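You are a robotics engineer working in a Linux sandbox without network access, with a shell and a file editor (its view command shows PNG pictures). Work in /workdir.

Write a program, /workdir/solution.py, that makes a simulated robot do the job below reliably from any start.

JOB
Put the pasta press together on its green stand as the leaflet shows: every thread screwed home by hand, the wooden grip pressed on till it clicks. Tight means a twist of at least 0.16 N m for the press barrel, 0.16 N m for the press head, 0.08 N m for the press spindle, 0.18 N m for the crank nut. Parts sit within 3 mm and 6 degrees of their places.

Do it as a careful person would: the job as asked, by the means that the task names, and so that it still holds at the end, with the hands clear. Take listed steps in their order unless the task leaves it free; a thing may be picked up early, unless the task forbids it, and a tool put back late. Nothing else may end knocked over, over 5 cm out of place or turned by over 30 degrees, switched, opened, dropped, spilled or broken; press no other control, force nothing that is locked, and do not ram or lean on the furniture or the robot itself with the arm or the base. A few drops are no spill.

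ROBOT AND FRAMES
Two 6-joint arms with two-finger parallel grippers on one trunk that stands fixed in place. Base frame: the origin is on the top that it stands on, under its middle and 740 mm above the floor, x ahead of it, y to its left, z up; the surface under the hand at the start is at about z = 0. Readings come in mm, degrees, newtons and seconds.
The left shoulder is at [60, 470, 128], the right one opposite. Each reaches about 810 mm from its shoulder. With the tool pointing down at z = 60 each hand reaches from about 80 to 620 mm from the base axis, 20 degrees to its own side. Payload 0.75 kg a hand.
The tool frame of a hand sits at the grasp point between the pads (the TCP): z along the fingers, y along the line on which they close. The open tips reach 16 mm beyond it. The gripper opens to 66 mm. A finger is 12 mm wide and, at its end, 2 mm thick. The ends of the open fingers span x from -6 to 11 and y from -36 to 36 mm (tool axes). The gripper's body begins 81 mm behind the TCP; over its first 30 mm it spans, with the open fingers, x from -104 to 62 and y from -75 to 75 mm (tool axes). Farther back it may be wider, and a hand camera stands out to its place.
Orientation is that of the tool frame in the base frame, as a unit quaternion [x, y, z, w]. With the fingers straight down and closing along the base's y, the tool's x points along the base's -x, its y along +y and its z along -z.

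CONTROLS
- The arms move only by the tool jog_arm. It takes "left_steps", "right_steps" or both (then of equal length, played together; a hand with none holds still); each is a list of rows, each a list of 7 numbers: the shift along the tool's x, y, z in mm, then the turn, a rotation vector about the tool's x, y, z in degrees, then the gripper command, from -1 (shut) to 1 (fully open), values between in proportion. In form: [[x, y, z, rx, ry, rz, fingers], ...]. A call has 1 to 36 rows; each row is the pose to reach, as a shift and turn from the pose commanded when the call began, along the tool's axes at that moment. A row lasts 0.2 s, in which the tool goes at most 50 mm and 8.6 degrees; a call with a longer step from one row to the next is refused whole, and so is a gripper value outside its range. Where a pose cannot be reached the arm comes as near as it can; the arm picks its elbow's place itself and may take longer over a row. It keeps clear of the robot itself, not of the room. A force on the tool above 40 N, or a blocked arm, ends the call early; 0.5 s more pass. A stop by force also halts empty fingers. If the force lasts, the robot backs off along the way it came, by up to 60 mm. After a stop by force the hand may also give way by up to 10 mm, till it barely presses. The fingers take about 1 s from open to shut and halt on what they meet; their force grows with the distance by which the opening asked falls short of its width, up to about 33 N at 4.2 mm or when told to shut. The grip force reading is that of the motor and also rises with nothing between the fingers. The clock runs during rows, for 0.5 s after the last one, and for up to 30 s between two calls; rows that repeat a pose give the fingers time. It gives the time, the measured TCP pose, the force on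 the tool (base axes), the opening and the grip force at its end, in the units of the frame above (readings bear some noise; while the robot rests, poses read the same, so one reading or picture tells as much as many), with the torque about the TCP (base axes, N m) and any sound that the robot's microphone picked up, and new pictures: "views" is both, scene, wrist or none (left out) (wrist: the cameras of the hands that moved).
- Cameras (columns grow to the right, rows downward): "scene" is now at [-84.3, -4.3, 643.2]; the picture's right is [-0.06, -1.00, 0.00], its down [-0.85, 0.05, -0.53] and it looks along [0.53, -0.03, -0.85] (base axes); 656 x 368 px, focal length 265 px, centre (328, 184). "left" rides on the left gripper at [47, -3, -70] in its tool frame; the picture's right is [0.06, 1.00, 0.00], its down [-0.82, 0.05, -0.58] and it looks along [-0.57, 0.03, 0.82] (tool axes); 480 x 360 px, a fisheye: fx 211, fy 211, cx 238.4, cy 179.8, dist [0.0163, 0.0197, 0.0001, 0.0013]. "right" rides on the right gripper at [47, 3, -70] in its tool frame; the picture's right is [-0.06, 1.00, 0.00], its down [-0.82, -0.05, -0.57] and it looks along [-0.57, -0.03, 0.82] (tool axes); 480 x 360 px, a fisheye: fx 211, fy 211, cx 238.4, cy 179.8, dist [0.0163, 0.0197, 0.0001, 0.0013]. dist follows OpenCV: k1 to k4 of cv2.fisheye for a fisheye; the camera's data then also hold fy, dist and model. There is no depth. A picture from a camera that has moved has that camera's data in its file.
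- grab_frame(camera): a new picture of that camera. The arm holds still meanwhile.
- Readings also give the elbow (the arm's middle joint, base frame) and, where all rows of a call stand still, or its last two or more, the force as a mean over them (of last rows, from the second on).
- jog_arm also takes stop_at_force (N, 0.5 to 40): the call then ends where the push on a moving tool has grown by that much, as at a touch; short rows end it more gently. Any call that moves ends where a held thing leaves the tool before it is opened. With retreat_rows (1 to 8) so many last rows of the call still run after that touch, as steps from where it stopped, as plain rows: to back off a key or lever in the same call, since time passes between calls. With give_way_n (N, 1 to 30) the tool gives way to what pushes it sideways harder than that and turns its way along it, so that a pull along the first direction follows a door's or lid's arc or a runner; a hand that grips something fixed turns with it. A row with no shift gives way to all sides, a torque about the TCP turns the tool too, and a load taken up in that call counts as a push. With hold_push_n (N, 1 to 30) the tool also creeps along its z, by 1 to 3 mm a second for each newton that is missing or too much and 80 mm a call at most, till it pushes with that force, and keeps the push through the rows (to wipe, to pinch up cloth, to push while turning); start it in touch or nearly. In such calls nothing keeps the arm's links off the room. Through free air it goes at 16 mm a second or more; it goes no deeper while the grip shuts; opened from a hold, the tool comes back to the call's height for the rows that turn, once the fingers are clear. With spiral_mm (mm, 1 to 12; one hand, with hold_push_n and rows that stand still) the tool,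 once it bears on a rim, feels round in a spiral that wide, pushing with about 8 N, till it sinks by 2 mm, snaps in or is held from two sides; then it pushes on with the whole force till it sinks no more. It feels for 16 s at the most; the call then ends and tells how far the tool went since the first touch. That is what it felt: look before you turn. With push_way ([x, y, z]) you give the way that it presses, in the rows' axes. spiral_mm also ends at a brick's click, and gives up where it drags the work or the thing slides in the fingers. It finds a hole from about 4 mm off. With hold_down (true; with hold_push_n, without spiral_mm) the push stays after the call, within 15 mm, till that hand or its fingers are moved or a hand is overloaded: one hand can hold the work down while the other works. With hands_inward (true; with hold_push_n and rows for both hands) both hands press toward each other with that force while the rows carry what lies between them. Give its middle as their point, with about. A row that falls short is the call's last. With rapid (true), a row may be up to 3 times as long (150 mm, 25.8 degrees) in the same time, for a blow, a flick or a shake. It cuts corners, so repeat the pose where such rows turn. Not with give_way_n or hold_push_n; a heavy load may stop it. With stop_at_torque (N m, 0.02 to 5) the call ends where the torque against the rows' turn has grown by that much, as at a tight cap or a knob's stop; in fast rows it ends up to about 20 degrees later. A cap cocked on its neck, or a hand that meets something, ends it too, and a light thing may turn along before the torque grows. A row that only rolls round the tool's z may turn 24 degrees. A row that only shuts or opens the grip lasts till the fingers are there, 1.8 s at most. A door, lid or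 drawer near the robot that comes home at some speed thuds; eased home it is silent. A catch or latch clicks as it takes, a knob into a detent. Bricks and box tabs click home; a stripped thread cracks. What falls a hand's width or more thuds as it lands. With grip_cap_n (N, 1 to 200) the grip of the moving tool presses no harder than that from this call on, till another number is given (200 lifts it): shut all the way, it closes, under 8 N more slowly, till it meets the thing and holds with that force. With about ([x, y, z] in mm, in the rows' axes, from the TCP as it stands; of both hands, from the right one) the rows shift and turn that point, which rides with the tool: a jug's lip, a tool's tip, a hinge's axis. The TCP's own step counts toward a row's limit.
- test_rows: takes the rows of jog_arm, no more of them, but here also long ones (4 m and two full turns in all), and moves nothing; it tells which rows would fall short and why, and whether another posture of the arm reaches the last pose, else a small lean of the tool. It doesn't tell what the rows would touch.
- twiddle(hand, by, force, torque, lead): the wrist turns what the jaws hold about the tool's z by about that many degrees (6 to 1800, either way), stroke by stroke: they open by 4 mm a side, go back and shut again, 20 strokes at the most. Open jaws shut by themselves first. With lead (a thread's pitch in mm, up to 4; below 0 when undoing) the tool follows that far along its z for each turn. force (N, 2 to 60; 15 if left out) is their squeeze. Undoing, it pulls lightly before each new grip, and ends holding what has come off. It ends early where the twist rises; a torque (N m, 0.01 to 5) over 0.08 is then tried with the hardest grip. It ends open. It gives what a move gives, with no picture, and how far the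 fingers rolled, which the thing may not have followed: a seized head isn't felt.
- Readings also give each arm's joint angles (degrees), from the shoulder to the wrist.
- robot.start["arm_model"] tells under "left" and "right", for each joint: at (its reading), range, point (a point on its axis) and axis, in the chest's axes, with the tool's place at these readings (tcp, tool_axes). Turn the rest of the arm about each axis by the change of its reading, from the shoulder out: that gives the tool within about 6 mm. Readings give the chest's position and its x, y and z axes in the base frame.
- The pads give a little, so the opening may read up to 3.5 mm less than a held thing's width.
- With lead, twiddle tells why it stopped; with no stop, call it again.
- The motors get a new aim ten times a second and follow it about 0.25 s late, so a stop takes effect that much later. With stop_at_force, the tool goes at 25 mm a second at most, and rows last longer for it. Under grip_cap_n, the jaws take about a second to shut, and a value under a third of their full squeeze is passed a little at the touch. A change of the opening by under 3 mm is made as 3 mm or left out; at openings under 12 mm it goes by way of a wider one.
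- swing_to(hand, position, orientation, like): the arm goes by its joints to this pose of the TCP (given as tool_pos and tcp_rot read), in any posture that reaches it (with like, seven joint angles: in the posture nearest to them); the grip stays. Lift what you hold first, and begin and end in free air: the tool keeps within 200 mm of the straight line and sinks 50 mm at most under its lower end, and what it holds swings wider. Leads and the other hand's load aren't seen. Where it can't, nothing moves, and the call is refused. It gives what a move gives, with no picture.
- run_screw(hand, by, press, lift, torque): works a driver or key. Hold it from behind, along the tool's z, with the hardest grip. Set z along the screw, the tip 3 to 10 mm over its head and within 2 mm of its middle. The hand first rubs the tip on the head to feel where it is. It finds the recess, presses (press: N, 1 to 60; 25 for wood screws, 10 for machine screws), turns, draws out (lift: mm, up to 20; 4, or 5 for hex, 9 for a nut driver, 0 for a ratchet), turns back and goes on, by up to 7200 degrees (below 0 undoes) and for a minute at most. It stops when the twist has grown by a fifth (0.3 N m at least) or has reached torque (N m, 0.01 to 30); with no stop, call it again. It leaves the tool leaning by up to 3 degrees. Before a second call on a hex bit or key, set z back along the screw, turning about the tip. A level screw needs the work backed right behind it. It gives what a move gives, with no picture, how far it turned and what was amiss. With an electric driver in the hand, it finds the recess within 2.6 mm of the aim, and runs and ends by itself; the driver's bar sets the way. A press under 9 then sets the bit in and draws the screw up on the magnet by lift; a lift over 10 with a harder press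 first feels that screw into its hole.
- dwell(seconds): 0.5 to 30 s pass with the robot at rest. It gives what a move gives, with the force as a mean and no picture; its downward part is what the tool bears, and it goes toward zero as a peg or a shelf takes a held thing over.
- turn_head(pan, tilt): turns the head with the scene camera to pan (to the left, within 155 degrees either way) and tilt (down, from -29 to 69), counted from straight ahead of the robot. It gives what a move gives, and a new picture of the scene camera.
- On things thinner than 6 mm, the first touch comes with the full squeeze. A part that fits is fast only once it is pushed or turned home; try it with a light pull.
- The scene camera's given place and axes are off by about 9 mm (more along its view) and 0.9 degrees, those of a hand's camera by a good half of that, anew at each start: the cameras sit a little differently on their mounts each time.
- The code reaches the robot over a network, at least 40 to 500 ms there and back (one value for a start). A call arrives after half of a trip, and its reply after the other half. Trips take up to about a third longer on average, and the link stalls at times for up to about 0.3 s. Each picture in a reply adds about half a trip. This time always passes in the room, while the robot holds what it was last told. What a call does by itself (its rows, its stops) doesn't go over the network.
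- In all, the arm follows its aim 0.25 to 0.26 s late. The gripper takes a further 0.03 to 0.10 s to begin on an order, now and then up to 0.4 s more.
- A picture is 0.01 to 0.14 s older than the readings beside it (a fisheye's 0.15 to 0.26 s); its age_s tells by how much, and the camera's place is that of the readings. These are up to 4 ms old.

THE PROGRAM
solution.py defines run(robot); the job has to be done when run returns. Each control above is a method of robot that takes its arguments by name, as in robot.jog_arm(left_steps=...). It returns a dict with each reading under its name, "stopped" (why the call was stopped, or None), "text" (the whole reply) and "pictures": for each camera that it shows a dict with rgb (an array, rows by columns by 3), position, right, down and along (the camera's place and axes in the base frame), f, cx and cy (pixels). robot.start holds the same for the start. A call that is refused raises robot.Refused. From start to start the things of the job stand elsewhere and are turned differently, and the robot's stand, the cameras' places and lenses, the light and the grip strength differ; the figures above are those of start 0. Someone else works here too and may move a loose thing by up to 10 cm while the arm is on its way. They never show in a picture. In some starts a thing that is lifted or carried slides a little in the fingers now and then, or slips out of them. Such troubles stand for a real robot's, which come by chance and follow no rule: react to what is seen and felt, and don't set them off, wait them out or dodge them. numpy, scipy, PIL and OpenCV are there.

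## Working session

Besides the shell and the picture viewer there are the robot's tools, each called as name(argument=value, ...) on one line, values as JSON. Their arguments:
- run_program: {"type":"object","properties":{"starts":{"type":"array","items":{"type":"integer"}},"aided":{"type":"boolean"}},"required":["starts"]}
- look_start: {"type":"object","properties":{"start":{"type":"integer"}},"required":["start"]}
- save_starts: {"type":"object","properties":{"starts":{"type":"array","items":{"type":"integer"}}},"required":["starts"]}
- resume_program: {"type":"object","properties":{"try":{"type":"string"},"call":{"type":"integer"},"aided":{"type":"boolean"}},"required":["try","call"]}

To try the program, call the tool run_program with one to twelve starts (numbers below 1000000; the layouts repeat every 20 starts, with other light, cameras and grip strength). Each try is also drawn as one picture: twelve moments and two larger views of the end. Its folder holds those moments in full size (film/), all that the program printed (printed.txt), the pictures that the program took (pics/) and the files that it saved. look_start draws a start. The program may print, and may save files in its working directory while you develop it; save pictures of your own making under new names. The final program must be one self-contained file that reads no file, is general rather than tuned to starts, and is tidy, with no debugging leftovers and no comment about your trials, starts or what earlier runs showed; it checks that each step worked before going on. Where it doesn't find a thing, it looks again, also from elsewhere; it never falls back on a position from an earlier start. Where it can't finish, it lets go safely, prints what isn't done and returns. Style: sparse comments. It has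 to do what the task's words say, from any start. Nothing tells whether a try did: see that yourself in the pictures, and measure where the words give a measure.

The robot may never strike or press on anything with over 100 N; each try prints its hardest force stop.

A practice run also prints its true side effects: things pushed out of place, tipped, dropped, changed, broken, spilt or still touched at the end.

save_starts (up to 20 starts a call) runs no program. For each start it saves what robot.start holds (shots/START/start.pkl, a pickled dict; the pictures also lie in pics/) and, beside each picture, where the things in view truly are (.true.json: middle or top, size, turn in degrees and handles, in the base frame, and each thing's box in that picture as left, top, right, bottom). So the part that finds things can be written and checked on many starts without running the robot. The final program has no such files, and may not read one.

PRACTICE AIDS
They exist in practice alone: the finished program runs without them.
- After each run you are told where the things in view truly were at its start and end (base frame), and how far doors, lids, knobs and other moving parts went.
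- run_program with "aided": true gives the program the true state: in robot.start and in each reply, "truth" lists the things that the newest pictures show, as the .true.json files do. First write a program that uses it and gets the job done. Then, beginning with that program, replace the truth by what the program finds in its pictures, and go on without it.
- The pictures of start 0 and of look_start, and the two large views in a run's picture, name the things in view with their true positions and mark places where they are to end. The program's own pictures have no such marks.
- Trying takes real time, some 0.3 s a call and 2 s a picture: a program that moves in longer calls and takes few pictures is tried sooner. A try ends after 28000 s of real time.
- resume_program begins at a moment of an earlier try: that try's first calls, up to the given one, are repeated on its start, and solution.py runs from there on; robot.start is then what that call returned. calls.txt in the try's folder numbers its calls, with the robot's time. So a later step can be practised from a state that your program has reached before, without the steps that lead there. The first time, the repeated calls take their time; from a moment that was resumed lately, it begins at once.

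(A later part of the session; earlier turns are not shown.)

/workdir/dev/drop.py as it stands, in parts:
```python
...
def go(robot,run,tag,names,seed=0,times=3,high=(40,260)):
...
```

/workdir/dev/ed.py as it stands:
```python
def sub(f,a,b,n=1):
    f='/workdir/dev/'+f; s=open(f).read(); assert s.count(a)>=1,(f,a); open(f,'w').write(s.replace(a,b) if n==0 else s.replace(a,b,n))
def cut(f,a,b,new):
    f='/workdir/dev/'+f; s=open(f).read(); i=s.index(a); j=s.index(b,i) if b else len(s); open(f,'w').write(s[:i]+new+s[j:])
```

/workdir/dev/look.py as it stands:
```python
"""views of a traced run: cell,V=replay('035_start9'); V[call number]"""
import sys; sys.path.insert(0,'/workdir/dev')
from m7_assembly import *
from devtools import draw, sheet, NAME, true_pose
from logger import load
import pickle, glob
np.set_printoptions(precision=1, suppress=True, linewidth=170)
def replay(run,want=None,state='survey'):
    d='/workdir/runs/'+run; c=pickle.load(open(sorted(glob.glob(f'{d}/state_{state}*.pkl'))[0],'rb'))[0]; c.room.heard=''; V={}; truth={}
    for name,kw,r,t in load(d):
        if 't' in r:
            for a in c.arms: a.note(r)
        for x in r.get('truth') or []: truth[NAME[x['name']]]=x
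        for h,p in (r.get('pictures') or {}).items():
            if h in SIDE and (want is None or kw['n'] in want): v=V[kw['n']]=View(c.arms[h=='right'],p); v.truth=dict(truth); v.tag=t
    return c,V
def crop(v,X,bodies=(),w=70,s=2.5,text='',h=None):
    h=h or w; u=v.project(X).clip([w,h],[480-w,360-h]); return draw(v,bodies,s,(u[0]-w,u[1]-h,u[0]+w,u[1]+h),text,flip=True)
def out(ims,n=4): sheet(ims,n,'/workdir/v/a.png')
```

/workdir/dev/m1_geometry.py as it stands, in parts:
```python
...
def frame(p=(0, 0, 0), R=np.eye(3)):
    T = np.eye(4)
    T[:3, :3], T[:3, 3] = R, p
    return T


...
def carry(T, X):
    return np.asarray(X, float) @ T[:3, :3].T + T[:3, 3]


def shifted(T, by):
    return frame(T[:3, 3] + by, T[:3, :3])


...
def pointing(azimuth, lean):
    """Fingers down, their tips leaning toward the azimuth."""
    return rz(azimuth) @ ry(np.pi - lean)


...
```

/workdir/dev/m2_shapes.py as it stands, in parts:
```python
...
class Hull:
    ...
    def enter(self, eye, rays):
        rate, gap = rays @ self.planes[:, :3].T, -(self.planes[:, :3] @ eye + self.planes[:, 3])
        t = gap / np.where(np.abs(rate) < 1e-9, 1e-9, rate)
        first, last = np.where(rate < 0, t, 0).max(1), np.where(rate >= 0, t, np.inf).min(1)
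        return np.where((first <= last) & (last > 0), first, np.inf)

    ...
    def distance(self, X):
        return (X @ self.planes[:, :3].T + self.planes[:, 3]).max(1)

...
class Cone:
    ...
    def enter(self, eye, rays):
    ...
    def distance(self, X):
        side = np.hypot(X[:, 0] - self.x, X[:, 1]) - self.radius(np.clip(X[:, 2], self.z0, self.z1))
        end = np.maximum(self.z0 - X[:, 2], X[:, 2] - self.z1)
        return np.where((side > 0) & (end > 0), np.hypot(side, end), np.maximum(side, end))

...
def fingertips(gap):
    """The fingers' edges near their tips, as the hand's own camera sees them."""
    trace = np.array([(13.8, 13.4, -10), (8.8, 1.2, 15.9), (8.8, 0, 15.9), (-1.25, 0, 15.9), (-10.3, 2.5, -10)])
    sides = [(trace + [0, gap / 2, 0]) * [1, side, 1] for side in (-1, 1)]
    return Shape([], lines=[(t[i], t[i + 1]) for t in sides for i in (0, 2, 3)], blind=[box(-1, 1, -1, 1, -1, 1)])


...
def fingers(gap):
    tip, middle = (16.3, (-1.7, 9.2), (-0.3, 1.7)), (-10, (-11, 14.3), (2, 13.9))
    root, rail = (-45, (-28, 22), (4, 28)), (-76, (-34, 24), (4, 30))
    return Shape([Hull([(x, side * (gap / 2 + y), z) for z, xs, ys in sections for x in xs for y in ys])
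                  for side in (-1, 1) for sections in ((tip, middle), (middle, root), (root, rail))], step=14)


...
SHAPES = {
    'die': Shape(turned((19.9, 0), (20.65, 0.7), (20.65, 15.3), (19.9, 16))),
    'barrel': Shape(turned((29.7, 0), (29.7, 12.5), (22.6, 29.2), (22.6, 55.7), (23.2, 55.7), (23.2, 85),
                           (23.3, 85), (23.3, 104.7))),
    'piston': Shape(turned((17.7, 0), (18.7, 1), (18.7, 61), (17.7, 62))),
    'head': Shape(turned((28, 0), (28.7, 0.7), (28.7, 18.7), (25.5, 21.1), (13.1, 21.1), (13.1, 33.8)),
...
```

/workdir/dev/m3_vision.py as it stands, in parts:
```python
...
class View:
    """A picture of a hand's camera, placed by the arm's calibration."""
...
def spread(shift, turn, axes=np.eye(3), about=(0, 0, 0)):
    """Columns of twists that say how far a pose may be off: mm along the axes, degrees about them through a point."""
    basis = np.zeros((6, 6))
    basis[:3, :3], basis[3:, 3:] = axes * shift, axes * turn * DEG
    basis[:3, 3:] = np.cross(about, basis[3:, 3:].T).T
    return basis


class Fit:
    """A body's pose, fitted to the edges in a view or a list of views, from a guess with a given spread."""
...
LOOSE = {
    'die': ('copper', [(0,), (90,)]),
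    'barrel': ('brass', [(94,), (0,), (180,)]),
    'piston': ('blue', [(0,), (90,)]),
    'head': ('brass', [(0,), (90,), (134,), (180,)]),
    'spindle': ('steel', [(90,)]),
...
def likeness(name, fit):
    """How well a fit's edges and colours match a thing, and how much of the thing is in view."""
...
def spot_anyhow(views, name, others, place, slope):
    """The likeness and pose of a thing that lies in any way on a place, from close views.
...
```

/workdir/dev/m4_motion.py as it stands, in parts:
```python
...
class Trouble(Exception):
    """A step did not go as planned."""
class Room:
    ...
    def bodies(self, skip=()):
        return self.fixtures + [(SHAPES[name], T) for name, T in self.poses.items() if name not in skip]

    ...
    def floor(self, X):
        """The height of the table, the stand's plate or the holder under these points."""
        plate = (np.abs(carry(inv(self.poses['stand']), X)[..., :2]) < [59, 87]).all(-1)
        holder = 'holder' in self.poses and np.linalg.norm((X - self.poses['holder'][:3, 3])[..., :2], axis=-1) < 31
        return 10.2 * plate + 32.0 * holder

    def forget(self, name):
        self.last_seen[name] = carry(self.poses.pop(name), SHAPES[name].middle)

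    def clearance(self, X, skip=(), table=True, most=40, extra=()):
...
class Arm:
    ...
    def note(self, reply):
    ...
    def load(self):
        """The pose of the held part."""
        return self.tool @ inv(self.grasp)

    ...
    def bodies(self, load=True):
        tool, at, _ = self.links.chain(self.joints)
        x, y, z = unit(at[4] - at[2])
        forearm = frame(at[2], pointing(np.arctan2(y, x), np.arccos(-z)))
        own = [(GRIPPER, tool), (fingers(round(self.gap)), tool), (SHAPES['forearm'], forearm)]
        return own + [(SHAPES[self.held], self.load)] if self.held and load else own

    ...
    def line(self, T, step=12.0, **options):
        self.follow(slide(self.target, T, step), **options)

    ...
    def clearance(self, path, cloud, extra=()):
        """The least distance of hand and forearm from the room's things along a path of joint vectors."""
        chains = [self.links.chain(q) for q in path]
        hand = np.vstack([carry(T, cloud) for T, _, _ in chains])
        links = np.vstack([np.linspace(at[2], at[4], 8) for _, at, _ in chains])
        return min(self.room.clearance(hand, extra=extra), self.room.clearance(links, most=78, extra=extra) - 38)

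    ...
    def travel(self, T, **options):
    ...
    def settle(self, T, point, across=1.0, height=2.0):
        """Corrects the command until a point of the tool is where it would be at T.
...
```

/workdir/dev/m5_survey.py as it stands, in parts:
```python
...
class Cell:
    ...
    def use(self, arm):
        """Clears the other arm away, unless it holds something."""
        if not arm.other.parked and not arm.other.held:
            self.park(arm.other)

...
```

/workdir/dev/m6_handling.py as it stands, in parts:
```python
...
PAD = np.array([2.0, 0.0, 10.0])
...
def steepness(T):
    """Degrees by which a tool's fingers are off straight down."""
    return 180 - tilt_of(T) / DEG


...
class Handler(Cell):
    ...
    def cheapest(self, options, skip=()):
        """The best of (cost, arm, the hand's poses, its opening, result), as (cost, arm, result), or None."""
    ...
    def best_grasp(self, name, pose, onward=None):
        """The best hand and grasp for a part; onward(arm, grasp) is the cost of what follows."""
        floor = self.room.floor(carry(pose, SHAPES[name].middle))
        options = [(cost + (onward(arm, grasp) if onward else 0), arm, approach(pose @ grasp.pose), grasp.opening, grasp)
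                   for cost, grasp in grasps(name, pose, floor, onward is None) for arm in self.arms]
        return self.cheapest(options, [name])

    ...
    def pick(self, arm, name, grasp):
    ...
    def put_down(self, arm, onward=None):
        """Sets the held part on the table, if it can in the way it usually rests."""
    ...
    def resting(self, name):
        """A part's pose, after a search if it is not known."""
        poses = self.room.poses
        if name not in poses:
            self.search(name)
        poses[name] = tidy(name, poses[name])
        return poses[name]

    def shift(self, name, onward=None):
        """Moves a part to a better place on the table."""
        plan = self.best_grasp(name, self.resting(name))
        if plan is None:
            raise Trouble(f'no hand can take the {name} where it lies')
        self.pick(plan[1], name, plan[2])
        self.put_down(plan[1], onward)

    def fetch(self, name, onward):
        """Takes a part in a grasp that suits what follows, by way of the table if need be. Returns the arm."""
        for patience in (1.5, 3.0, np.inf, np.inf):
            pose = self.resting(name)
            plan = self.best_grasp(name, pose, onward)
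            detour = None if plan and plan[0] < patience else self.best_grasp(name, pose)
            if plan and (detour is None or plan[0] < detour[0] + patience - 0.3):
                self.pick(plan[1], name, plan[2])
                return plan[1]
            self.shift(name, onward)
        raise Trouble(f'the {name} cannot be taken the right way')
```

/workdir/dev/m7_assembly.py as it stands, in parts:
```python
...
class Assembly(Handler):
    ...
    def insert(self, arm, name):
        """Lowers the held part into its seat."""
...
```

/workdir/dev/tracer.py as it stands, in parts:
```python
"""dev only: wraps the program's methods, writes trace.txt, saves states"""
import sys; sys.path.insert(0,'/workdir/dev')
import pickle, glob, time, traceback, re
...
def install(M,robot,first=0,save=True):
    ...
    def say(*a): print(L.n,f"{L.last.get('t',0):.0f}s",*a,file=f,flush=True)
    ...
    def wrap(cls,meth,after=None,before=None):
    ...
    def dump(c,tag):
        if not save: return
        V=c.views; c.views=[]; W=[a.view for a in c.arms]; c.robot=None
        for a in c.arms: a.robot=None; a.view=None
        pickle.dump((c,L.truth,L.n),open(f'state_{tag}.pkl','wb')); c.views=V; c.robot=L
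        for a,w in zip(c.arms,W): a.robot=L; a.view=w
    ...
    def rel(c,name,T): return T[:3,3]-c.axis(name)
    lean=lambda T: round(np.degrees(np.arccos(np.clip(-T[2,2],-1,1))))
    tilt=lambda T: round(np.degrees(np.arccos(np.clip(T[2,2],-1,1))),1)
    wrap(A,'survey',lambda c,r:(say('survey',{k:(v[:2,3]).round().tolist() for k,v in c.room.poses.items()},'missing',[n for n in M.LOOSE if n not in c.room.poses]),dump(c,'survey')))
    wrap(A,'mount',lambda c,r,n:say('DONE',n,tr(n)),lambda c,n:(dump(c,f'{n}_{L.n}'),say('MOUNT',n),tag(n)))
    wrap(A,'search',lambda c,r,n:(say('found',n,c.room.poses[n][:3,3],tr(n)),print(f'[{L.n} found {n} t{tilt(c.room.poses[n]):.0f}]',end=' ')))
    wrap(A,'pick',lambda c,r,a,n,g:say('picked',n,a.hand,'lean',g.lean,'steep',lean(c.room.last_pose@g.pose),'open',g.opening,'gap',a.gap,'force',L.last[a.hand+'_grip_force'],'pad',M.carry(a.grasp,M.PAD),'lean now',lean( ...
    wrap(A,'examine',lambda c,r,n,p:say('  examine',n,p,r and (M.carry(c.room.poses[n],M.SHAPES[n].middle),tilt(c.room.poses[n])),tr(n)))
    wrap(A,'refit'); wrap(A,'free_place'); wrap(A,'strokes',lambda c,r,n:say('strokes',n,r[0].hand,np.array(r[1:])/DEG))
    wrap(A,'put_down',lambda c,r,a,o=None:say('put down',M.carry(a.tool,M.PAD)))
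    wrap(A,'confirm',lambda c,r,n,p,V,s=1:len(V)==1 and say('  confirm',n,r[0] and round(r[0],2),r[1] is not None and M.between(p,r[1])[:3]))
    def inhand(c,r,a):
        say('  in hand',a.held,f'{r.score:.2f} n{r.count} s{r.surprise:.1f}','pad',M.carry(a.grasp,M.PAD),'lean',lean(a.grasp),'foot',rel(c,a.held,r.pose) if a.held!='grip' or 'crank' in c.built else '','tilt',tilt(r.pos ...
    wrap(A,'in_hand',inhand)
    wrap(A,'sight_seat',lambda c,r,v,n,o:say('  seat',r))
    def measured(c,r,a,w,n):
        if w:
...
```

```bash
cd /workdir/dev; python3 - <<'EOF'
import sys; sys.path.insert(0,'/workdir/dev')
from ed import *
f='m6_handling.py'
cut(f,"    def shift(self","    def fetch(",'''    def pushes(self, name):
        """Options for pushing a part 45 mm along the table with the shut fingertips."""
        room, shape, pose = self.room, SHAPES[name], self.room.poses[name]
        cloud, middle = carry(pose, shape.cloud), carry(pose, shape.middle)
        for angle in np.arange(0, 360, 20) * DEG:
            way = rz(angle)[:, 0]
            gaps = [room.clearance(cloud + by * way, [name], table=False) for by in (0, 12, 25, 45)]
            if min(gaps) < min(gaps[0], 0) - 1.5:
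                continue
            then = self.best_grasp(name, shifted(pose, 45 * way))
            cost = min(then[0] if then else 12, 12) - gaps[-1] / 10
            for extra, z in ((0, room.floor(middle) + 5.5), (1, cloud[:, 2].max() - 4)):
                X = np.r_[middle[:2], z] - 100 * way
                reach = shape.enter(carry(inv(pose), X), (way @ pose[:3, :3])[None])[0]
                for azimuth, lean in product(range(0, 360, 30), (10, 25, 40)) if reach < np.inf else ():
                    R = pointing(azimuth * DEG, lean * DEG)
                    T = frame(X + (reach - 9) * way - R @ (3.8, 0, 16), R)
                    if shape.distance(carry(inv(pose) @ T, fingers(0).cloud)).min() > 1:
                        path = [shifted(T, 45 * UP), T, shifted(T, 52 * way)]
                        yield from ((cost + extra + (lean / 50) ** 2, arm, path, 0, path) for arm in self.arms)

    def nudge(self, name):
        plan = self.cheapest(self.pushes(name), [name])
        self.room.poses[name], kept = self.room.poses[name], plan
        if plan is None:
            self.room.forget(name)
            raise Trouble(f'no hand can take the {name} where it lies')
        _, arm, (over, behind, end) = plan
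        self.use(arm)
        arm.travel(over, opening=0)
        arm.line(shifted(behind, 2 * UP), 5)
        arm.settle(behind, PAD, 2.0, 1.5)
        arm.line(end, 2.5)
        self.room.poses[name][:3, 3] += end[:3, 3] - behind[:3, 3]
        self.room.forget(name)
        arm.line(shifted(end, 45 * UP), 8)

    def shift(self, name, onward=None):
        """Moves a part to a better place on the table."""
        plan = self.best_grasp(name, self.resting(name))
        if plan is None:
            return self.nudge(name)
        self.pick(plan[1], name, plan[2])
        self.put_down(plan[1], onward)

''')
sub(f,"        self.room.poses[name], kept = self.room.poses[name], plan\n","")
sub(f,"for patience in (1.5, 3.0, np.inf, np.inf):","for patience in (1.5, 3.0, np.inf, np.inf, np.inf):")
sub('tracer.py',"    wrap(A,'refit');","    wrap(A,'nudge',lambda c,r,n:(say('nudged',n,c.room.last_seen[n]),print(f'[{L.n} nudged {n}]',end=' ')))\n    wrap(A,'refit');")
EOF
cat > t22.py <<'EOF'
from t11 import *
for c,name in pickle.load(open('bad.pkl','rb')):
    t0=time.time(); p=c.cheapest(c.pushes(name),[name]); m=carry(c.room.poses[name],SHAPES[name].middle)
    print(name,m.round(),p and (round(p[0],1),p[1].hand,(p[2][2]-p[2][1])[:2,3],p[2][1][:3,3],round(steepness(p[2][1]))),round(time.time()-t0))
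EOF
python3 t22.py
```

```text
grip [ 132. -372.   11.] (np.float64(4.6), 'right', array([ 48.9, -17.8]), array([  96.3, -353.7,   20.2]), 40) 1
crank [509. -70.  14.] (np.float64(13.2), 'right', array([  9. , -51.2]), array([497.3, -16.1,  44.5]), 25) 1
nut [635. -27.   7.] None 11
spindle [ 406. -146.   12.] (np.float64(2.4), 'right', array([-9. , 51.2]), array([ 410. , -165.9,   37.4]), 10) 2
nut [512.  22.  13.] (np.float64(18.1), 'right', array([26., 45.]), array([496. ,   1.9,  36.1]), 40) 5
nut [586. 155.   7.] None 17
spindle [681.  21.  12.] None 3
nut [515. 194.  13.] (np.float64(17.1), 'left', array([ 9. , 51.2]), array([504.8, 176.6,  20.2]), 40) 6
crank [595. -68.  17.] None 1
spindle [606.  62.  12.] (np.float64(19.9), 'left', array([-26., -45.]), array([611.8,  85.8,  35.7]), 40) 4
crank [545.  53.  17.] None 1
```

```bash
cd /workdir; grep -H " survey " runs/038_*/trace.txt runs/037*/trace.txt | cut -c1-50; cat > solution.py <<'EOF'
import sys; sys.path.insert(0, '/workdir/dev')
import drop
def run(robot): drop.go(robot,'038_start105','survey',['head','crank','nut','piston','crank','spindle','barrel'],5,4)
EOF
```

```text
runs/038_start100/trace.txt:23 75s survey {'leafle
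runs/038_start101/trace.txt:23 77s survey {'leafle
runs/038_start102/trace.txt:23 75s survey {'leafle
runs/038_start103/trace.txt:23 74s survey {'leafle
runs/038_start104/trace.txt:23 73s survey {'leafle
runs/038_start105/trace.txt:23 81s survey {'leafle
```

resume_program(try="038_start105", call=23, aided=true)

```text
start 105: the program ran to its end; ended at 5108 s after 1228 calls; force stops 0; side effects: press crank was dropped, not set down; press head was dropped, not set down; press nut was dropped, not set down; picture: runs/042_start105/film.png
truly, at the start (base frame, mm): spaghetti die middle [191.0, 168.0, 8.0], turned 167.0 degrees; blue piston middle [294.0, 189.0, 31.0], turned -146.0 degrees; press crank middle [151.0, -24.0, 17.0], turned -37.0 degrees; press barrel middle [436.0, 55.0, 27.0], turned -145.0 degrees; press head middle [273.0, 284.0, 17.0], turned 4.0 degrees; press spindle middle [16.0, -137.0, 13.0], turned 64.0 degrees; crank nut middle [302.0, -161.0, 7.0], turned 149.0 degrees; wooden crank grip middle [349.0, -255.0, 12.0], turned -164.0 degrees; spindle holder middle [370.0, -170.0, 16.0], turned -90.0 degrees; pasta press leaflet middle [614.0, -3.0, 133.0], turned -90.0 degrees
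truly, at the end (base frame, mm): spaghetti die middle [191.0, 168.0, 8.0], turned 167.0 degrees; blue piston middle [294.0, 189.0, 31.0], turned -146.0 degrees; press crank middle [168.0, -3.0, 13.0], turned 10.0 degrees; press barrel middle [436.0, 55.0, 27.0], turned -145.0 degrees; press head middle [207.0, 118.0, 17.0], turned -165.0 degrees; press spindle middle [16.0, -137.0, 13.0], turned 64.0 degrees; crank nut middle [118.0, -358.0, 7.0], turned 1.0 degrees; wooden crank grip middle [349.0, -255.0, 12.0], turned -164.0 degrees; spindle holder middle [370.0, -170.0, 16.0], turned -90.0 degrees

head 6 [39 found head t133] 25 [68 found head t1] 12 [90 found head t89] 15 [105 found head t134] [119 refit: the head is not where it was] [127 found head t134] 47 
crank [156 refit: the crank is not where it was] [163 found crank t3] 15 [357 search: the crank is nowhere to be seen] [540 search: the crank is nowhere to be seen] [726 search: the crank is nowhere to be seen] [912 search: the crank is nowhere to be seen] [1094 search: the crank is nowhere to be seen] FAILED at 1097: the crank is nowhere to be seen

nut 8 [1165 travel: the right arm was stopped on its way] [1169 travel: the right arm was stopped on its way] [1174 travel: the right arm was stopped on its way] [1179 travel: the right arm was stopped on its way] [1184 travel: the right arm was stopped on its way] FAILED at 1188: the right arm was stopped on its way

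piston [1189 travel: the right arm was stopped on its way] [1192 travel: the right arm was stopped on its way] [1195 travel: the right arm was stopped on its way] [1198 travel: the right arm was stopped on its way] [1201 travel: the right arm was stopped on its way] FAILED at 1203: the right arm was stopped on its way

crank [1204 travel: the right arm was stopped on its way] [1207 travel: the right arm was stopped on its way] [1210 travel: the right arm was stopped on its way] [1213 travel: the right arm was stopped on its way] [1216 travel: the right arm was stopped on its way] FAILED at 1218: the right arm was stopped on its way

spindle [1220 travel: the right arm was stopped on its way] [1223 travel: the right arm was stopped on its way] [1226 travel: the right arm was stopped on its way] [1229 travel: the right arm was stopped on its way] [1232 travel: the right arm was stopped on its way] FAILED at 1234: the right arm was stopped on its way

barrel [1235 travel: the right arm was stopped on its way] [1238 travel: the right arm was stopped on its way] [1241 travel: the right arm was stopped on its way] [1244 travel: the right arm was stopped on its way] [1247 travel: the right arm was stopped on its way] FAILED at 1249: the right arm was stopped on its way
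[1251 travel: the right arm was stopped on its way]
```

```bash
cd /workdir; awk '($1>=163 && $1<=260) || ($1>=1097 && $1<=1172)' runs/042_start105/trace.txt | grep -vE "settle|confirm|in hand" | cut -c1-260; cat dev/t17.py
```

```text
163 502s   examine crank [155.3 -51.3   0. ] (array([150.4, -49.3,  17. ]), np.float64(2.7)) true [146.0, -46.0, 17.0] y-7 t0
163 502s found crank [114.5 -43.9  -0.7] true [146.0, -46.0, 17.0] y-7 t0
163 502s pick crank right [114.5 -43.9  -0.7] tilt 0.0 q [ 88.3  25.   99.  -23.1  60.2 108. ]
169 519s picked crank right lean 20 steep 20 open 35.5 gap 17.4 force 33.5 pad [26.2  0.1  9.2] lean now 19
170 522s DROP crank [234.  -14.2 183.7]
171 523s   text heard: thud
174 530s CYCLE crank
179 551s   examine crank [172.5   3.9   0. ] False true [168.0, -3.0, 13.0] y10 t90
200 640s   examine crank [202.3  12.4   0. ] False true [168.0, -3.0, 13.0] y10 t90
205 664s   examine crank [143.5  -0.1   0. ] False true [168.0, -3.0, 13.0] y10 t90
1097 4551s CYCLE nut
1097 4551s pick nut right [ 305.6 -166.6   -0.1] tilt 0.0 q [ 51.7   8.5 125.2  -5.2  26.5  10.9]
1105 4570s picked nut right lean 20 steep 20 open 42 gap 23.4 force 32.7 pad [-3.1 -2.7  9.1] lean now 18
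1106 4573s DROP nut [274.4 -53.5 267.1]
1107 4574s   text heard: thud, thud, thud
1110 4581s CYCLE nut
1116 4604s   examine nut [218.3  94.5   0. ] False true [118.0, -358.0, 7.0] y1 t0
1119 4617s   examine nut [194.6 120.2   0. ] False true [118.0, -358.0, 7.0] y1 t0
1165 4804s   text right hand out of reach, approached as far as the arm can: row 5 (row 5: the arm would meet the robot's body; short by 11.0 mm and 8.0 degrees)
1165 4804s TROUBLE in travel : the right arm was stopped on its way
1169 4817s TROUBLE in travel : the right arm was stopped on its way
from look import *
import sys
run=sys.argv[1]; want=[int(x) for x in sys.argv[2:]]
d='/workdir/runs/'+run; c=pickle.load(open(sorted(glob.glob(f'{d}/state_survey*.pkl'))[0],'rb'))[0]
print({k:v[:2,3].round().tolist() for k,v in c.room.poses.items() if k in('stand','leaflet')})
for name,kw,r,t in load(d):
    if kw['n'] in want and 't' in r:
        for a in c.arms:
            a.note(r); print(kw['n'],a.hand,len(kw.get(a.hand+'_steps',[])),'q',(a.joints/DEG).round().astype(int),'tcp',a.tool[:3,3].round(),'elbow',np.round(r[a.hand+'_elbow']),'wrist',a.links.chain(a.joints)[1][4].round(),'F',a.force.round())
```

View /workdir/runs/042_start105/film.png

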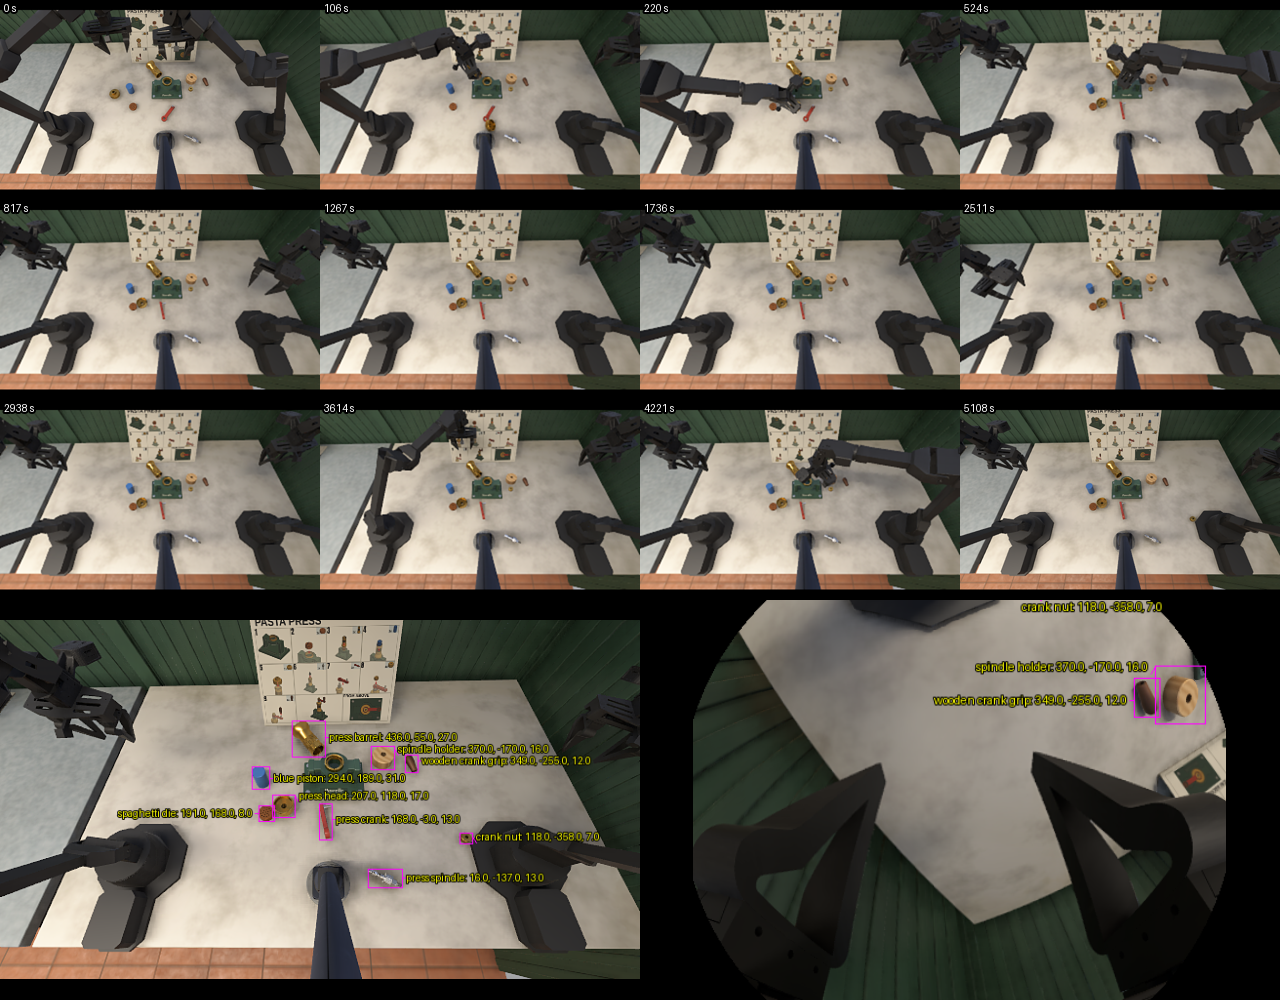

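```bash
cd /workdir/dev; python3 - <<'EOF'
from look import *
L=load('/workdir/runs/042_start105')
keep=[(n,kw,r,t) for n,kw,r,t in L if kw['n'] in list(range(174,180))+list(range(1160,1172))]
pickle.dump(keep,open('k42.pkl','wb'))
for n,kw,r,t in keep:
    if kw['n']>=1163 and 't' in r:
        print(kw['n'],len(kw.get('right_steps',[])),np.round(kw.get('right_steps',[[0]])[-1]),np.round(r['right_joint angles']),r['right_tool_pos'],r['stopped'],[l[:330] for l in r['text'].split('\n') if 'reach' in l or 'command' in l])
print([k for k in keep[-7][2]])
EOF
```

```text
1163 36 [-50. -28.  44. -46. -18. -98.   1.] [ 86. -10.   0. 131.  -4.  91. 151.] [83.4, -313.4, 113.0] None []
1164 5 [ 3. -2. -0. -2. -1. 12.  1.] [ 89. -10.   0. 131.  -5.  92. 165.] [79.8, -311.8, 112.5] None []
1165 12 [ -7. -62.  51. -36. -24. -34.   1.] [106.  -5.   0. 134.  -9.  92. 166.] [50.3, -329.5, 94.5] None ["right hand out of reach, approached as far as the arm can: row 5 (row 5: the arm would meet the robot's body; short by 11.0 mm and 8.0 degrees)"]
1166 1 [0. 0. 0. 0. 0. 0. 1.] [107.  -5.   0. 134.  -9.  92. 166.] [50.1, -329.7, 94.3] None []
1167 7 [-18.  37.  -5.  23.  16.  19.   1.] [ 78. -11.   0. 133.   1.  90. 162.] [86.8, -322.5, 105.1] None []
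1168 0 [0] [ 78. -11.   0. 133.   1.  90. 162.] [86.8, -321.5, 105.9] None []
1169 21 [  -4.  328. -186.  -43.   32. -113.    1.] [ 27.  25.   0.  62.  20. 101.  -1.] [431.7, -209.6, 205.6] None []
1170 1 [0. 0. 0. 0. 0. 0. 1.] [ 27.  25.   0.  62.  20. 102.  -1.] [432.0, -209.5, 205.7] None []
1171 36 [  54. -203.   -6.  -14.   -4.   26.    1.] [-4. 25.  0. 76. 28. 97. -7.] [481.8, -404.1, 149.6] None []
['stopped', 'text', 't', 'left_tool_pos', 'left_tcp_rot', 'left_contact_force', 'left_wrist_torque', 'left_finger_gap', 'left_grip_force', 'left_joint angles', 'left_elbow', 'right_tool_pos', 'right_tcp_rot', 'right_contact_force', 'right_wrist_torque', 'right_finger_gap', 'right_grip_force', 'right_joint angles', 'right_elbow', 'right hand out of reach, approached as far as the arm can', "right joints allow a turn about the tool's z of", 'chest position', 'chest axes', 'head pan, tilt', 'truth', 'pictures']
```

```bash
cd /workdir/dev; cat > t23.py <<'EOF'
from look import *
import m3_vision
c=pickle.load(open('/workdir/runs/038_start105/state_survey.pkl','rb'))[0]; c.room.heard=''
V=[]
for n,kw,r,t in pickle.load(open('k42.pkl','rb')):
    if 't' in r:
        for a in c.arms: a.note(r)
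    for h,p in (r.get('pictures') or {}).items():
        if kw['n'] in(177,178,179): V.append(View(c.arms[h=='right'],p))
c.room.poses.pop('crank'); name='crank'; place=np.array([172.5,3.9,0]); others=c.room.bodies()
res=[]
for way in LOOSE[name][1]:
    ways=LOOSE[name][1]; LOOSE[name]=('red',[way]); like,pose=spot_anyhow(V,name,others,place,np.zeros(3)); LOOSE[name]=('red',ways)
    f=Fit(V,SHAPES[name],pose,spread(.5,.5),others); print(way,round(like,2),round(f.score,2),likeness(name,f),carry(pose,SHAPES[name].middle),pose[:3,2]); res.append((like,f))
f=max(res,key=lambda r:r[0])[1]
out([crop(v,place+10*UP,[f],60,3.5) for v in V],3)
EOF
python3 t23.py
```

```text
(0,) 0.17 0.44 (np.float64(0.3507523458583407), 1.0) [173.2   3.4  15.1] [-0.1  0.1  1. ]
(6, 90) 0.24 0.41 (np.float64(0.24932412451844688), 1.0) [174.3   0.8  13.2] [ 0.3 -0.9  0. ]
(6, -90) 0.21 0.39 (np.float64(0.21527547290438392), 1.0) [172.8   7.3  11.6] [ 0.  1. -0.]
(-14, 180) 0.24 0.35 (np.float64(0.24678559552056703), 1.0) [170.4   6.6   7.2] [-0.2 -0.1 -1. ]
```

View /workdir/v/a.png

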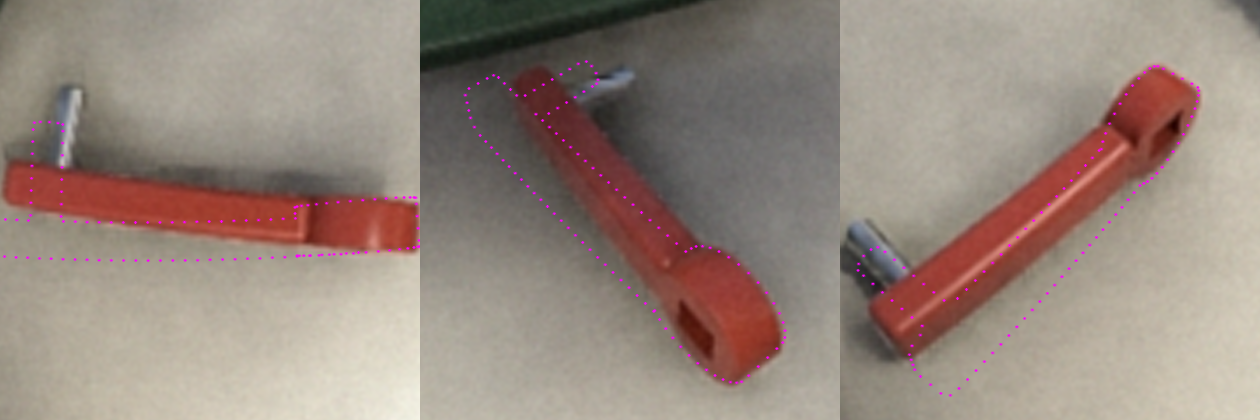

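```bash
cd /workdir; grep -h " text " runs/03[6-9]*/trace.txt runs/04*/trace.txt | cut -d' ' -f3- | sed -E 's/[-0-9.]+/N/g' | cut -c1-210 | sort | uniq -c | sort -rn | head -20; grep -h " stroke " runs/038*/trace.txt | sed -E 's/.*gap [0-9.]+//; s/[-0-9.]+/N/g' | sort | uniq -c; python3 - <<'EOF'
import sys; sys.path.insert(0,'/workdir/dev')
from logger import load
import re,collections
C=collections.Counter()
for run in ('038_start104','038_start101'):
    for n,kw,r,t in load('/workdir/runs/'+run):
        if r.get('stopped'): C[re.sub(r'[-0-9.]+','N',r['stopped'])]+=1
print(C)
EOF
```

```text
    386   text stops so far: N, the hardest at N N
    336   text hardest press of base, trunk or arm so far: N N stops so far: N
     22   text heard: thud
     10   text the right upper arm leant on something, up to N N hardest press of base, trunk or arm so far: N N stops so far: N
      5   text the right upper arm leant on something, up to N N hardest press of base, trunk or arm so far: N N stops so far: N stopped in row N (right hand): the arm was blocked (upper arm on something outside);
      4   text heard: thud, thud
      3   text heard: snap
      2   text stops so far: N, the hardest at N N stopped in row N (right hand): the force on the tool passed its limit at N N (the readings are from after the stop); the commanded pose is now the measured one
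      2   text heard: thud, thud, thud
      1   text the right upper arm leant on something, up to N N hardest press of base, trunk or arm so far: N N stops so far: N stopped in row N (right hand): the arm was blocked (upper arm on something outside)
      1   text stopped in row N (left hand): the held thing left the tool; the commanded pose is now the measured one
      1   text right hand out of reach, approached as far as the arm can: row N (row N: the arm would meet the robot's body; short by N mm and N degrees)
      1   text left hand out of reach, approached as far as the arm can: row N (row N: joint N at its end (N is at the shoulder); short by N mm and N degrees)
      1   text heard: thud stops so far: N, the hardest at N N
    134  
      1  stopped in row N (left hand): the torque grew by the amount
     17  stopped in row N (left hand): the torque grew by the amount 
      3  stopped in row N (right hand): the torque grew by the amoun
     17  stopped in row N (right hand): the torque grew by the amount
     40  stops so far: N, the hardest at N N
      1  stops so far: N, the hardest at N N stopped in row N (left
      7  stops so far: N, the hardest at N N stopped in row N (left 
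Counter({'stopped in row N (left hand): the torque grew by the amount asked; the commanded pose is now the measured one': 14, 'stopped in row N (right hand): the arm was blocked (upper arm on something outside); the commanded pose is now the measured one': 6, 'stopped in row N (right hand): the force on the tool passed its limit at N N (the readings are from after the stop); the commanded pose is now the measured one': 2, 'stopped in row N (left hand): the held thing left the tool; the commanded pose is now the measured one': 2})
```

```bash
cd /workdir; wc -l dev/m*.py; cat solution.py; cat dev/full.py
```

```text
  137 dev/m1_geometry.py
  199 dev/m2_shapes.py
  388 dev/m3_vision.py
  295 dev/m4_motion.py
  209 dev/m5_survey.py
  320 dev/m6_handling.py
  402 dev/m7_assembly.py
   31 dev/models0.py
 1981 total
import sys; sys.path.insert(0, '/workdir/dev')
import drop
def run(robot): drop.go(robot,'038_start105','survey',['head','crank','nut','piston','crank','spindle','barrel'],5,4)
import sys; sys.path.insert(0, '/workdir/dev')
import m7_assembly as M, tracer as T

def run(robot):
    M.run(T.install(M, robot))
```

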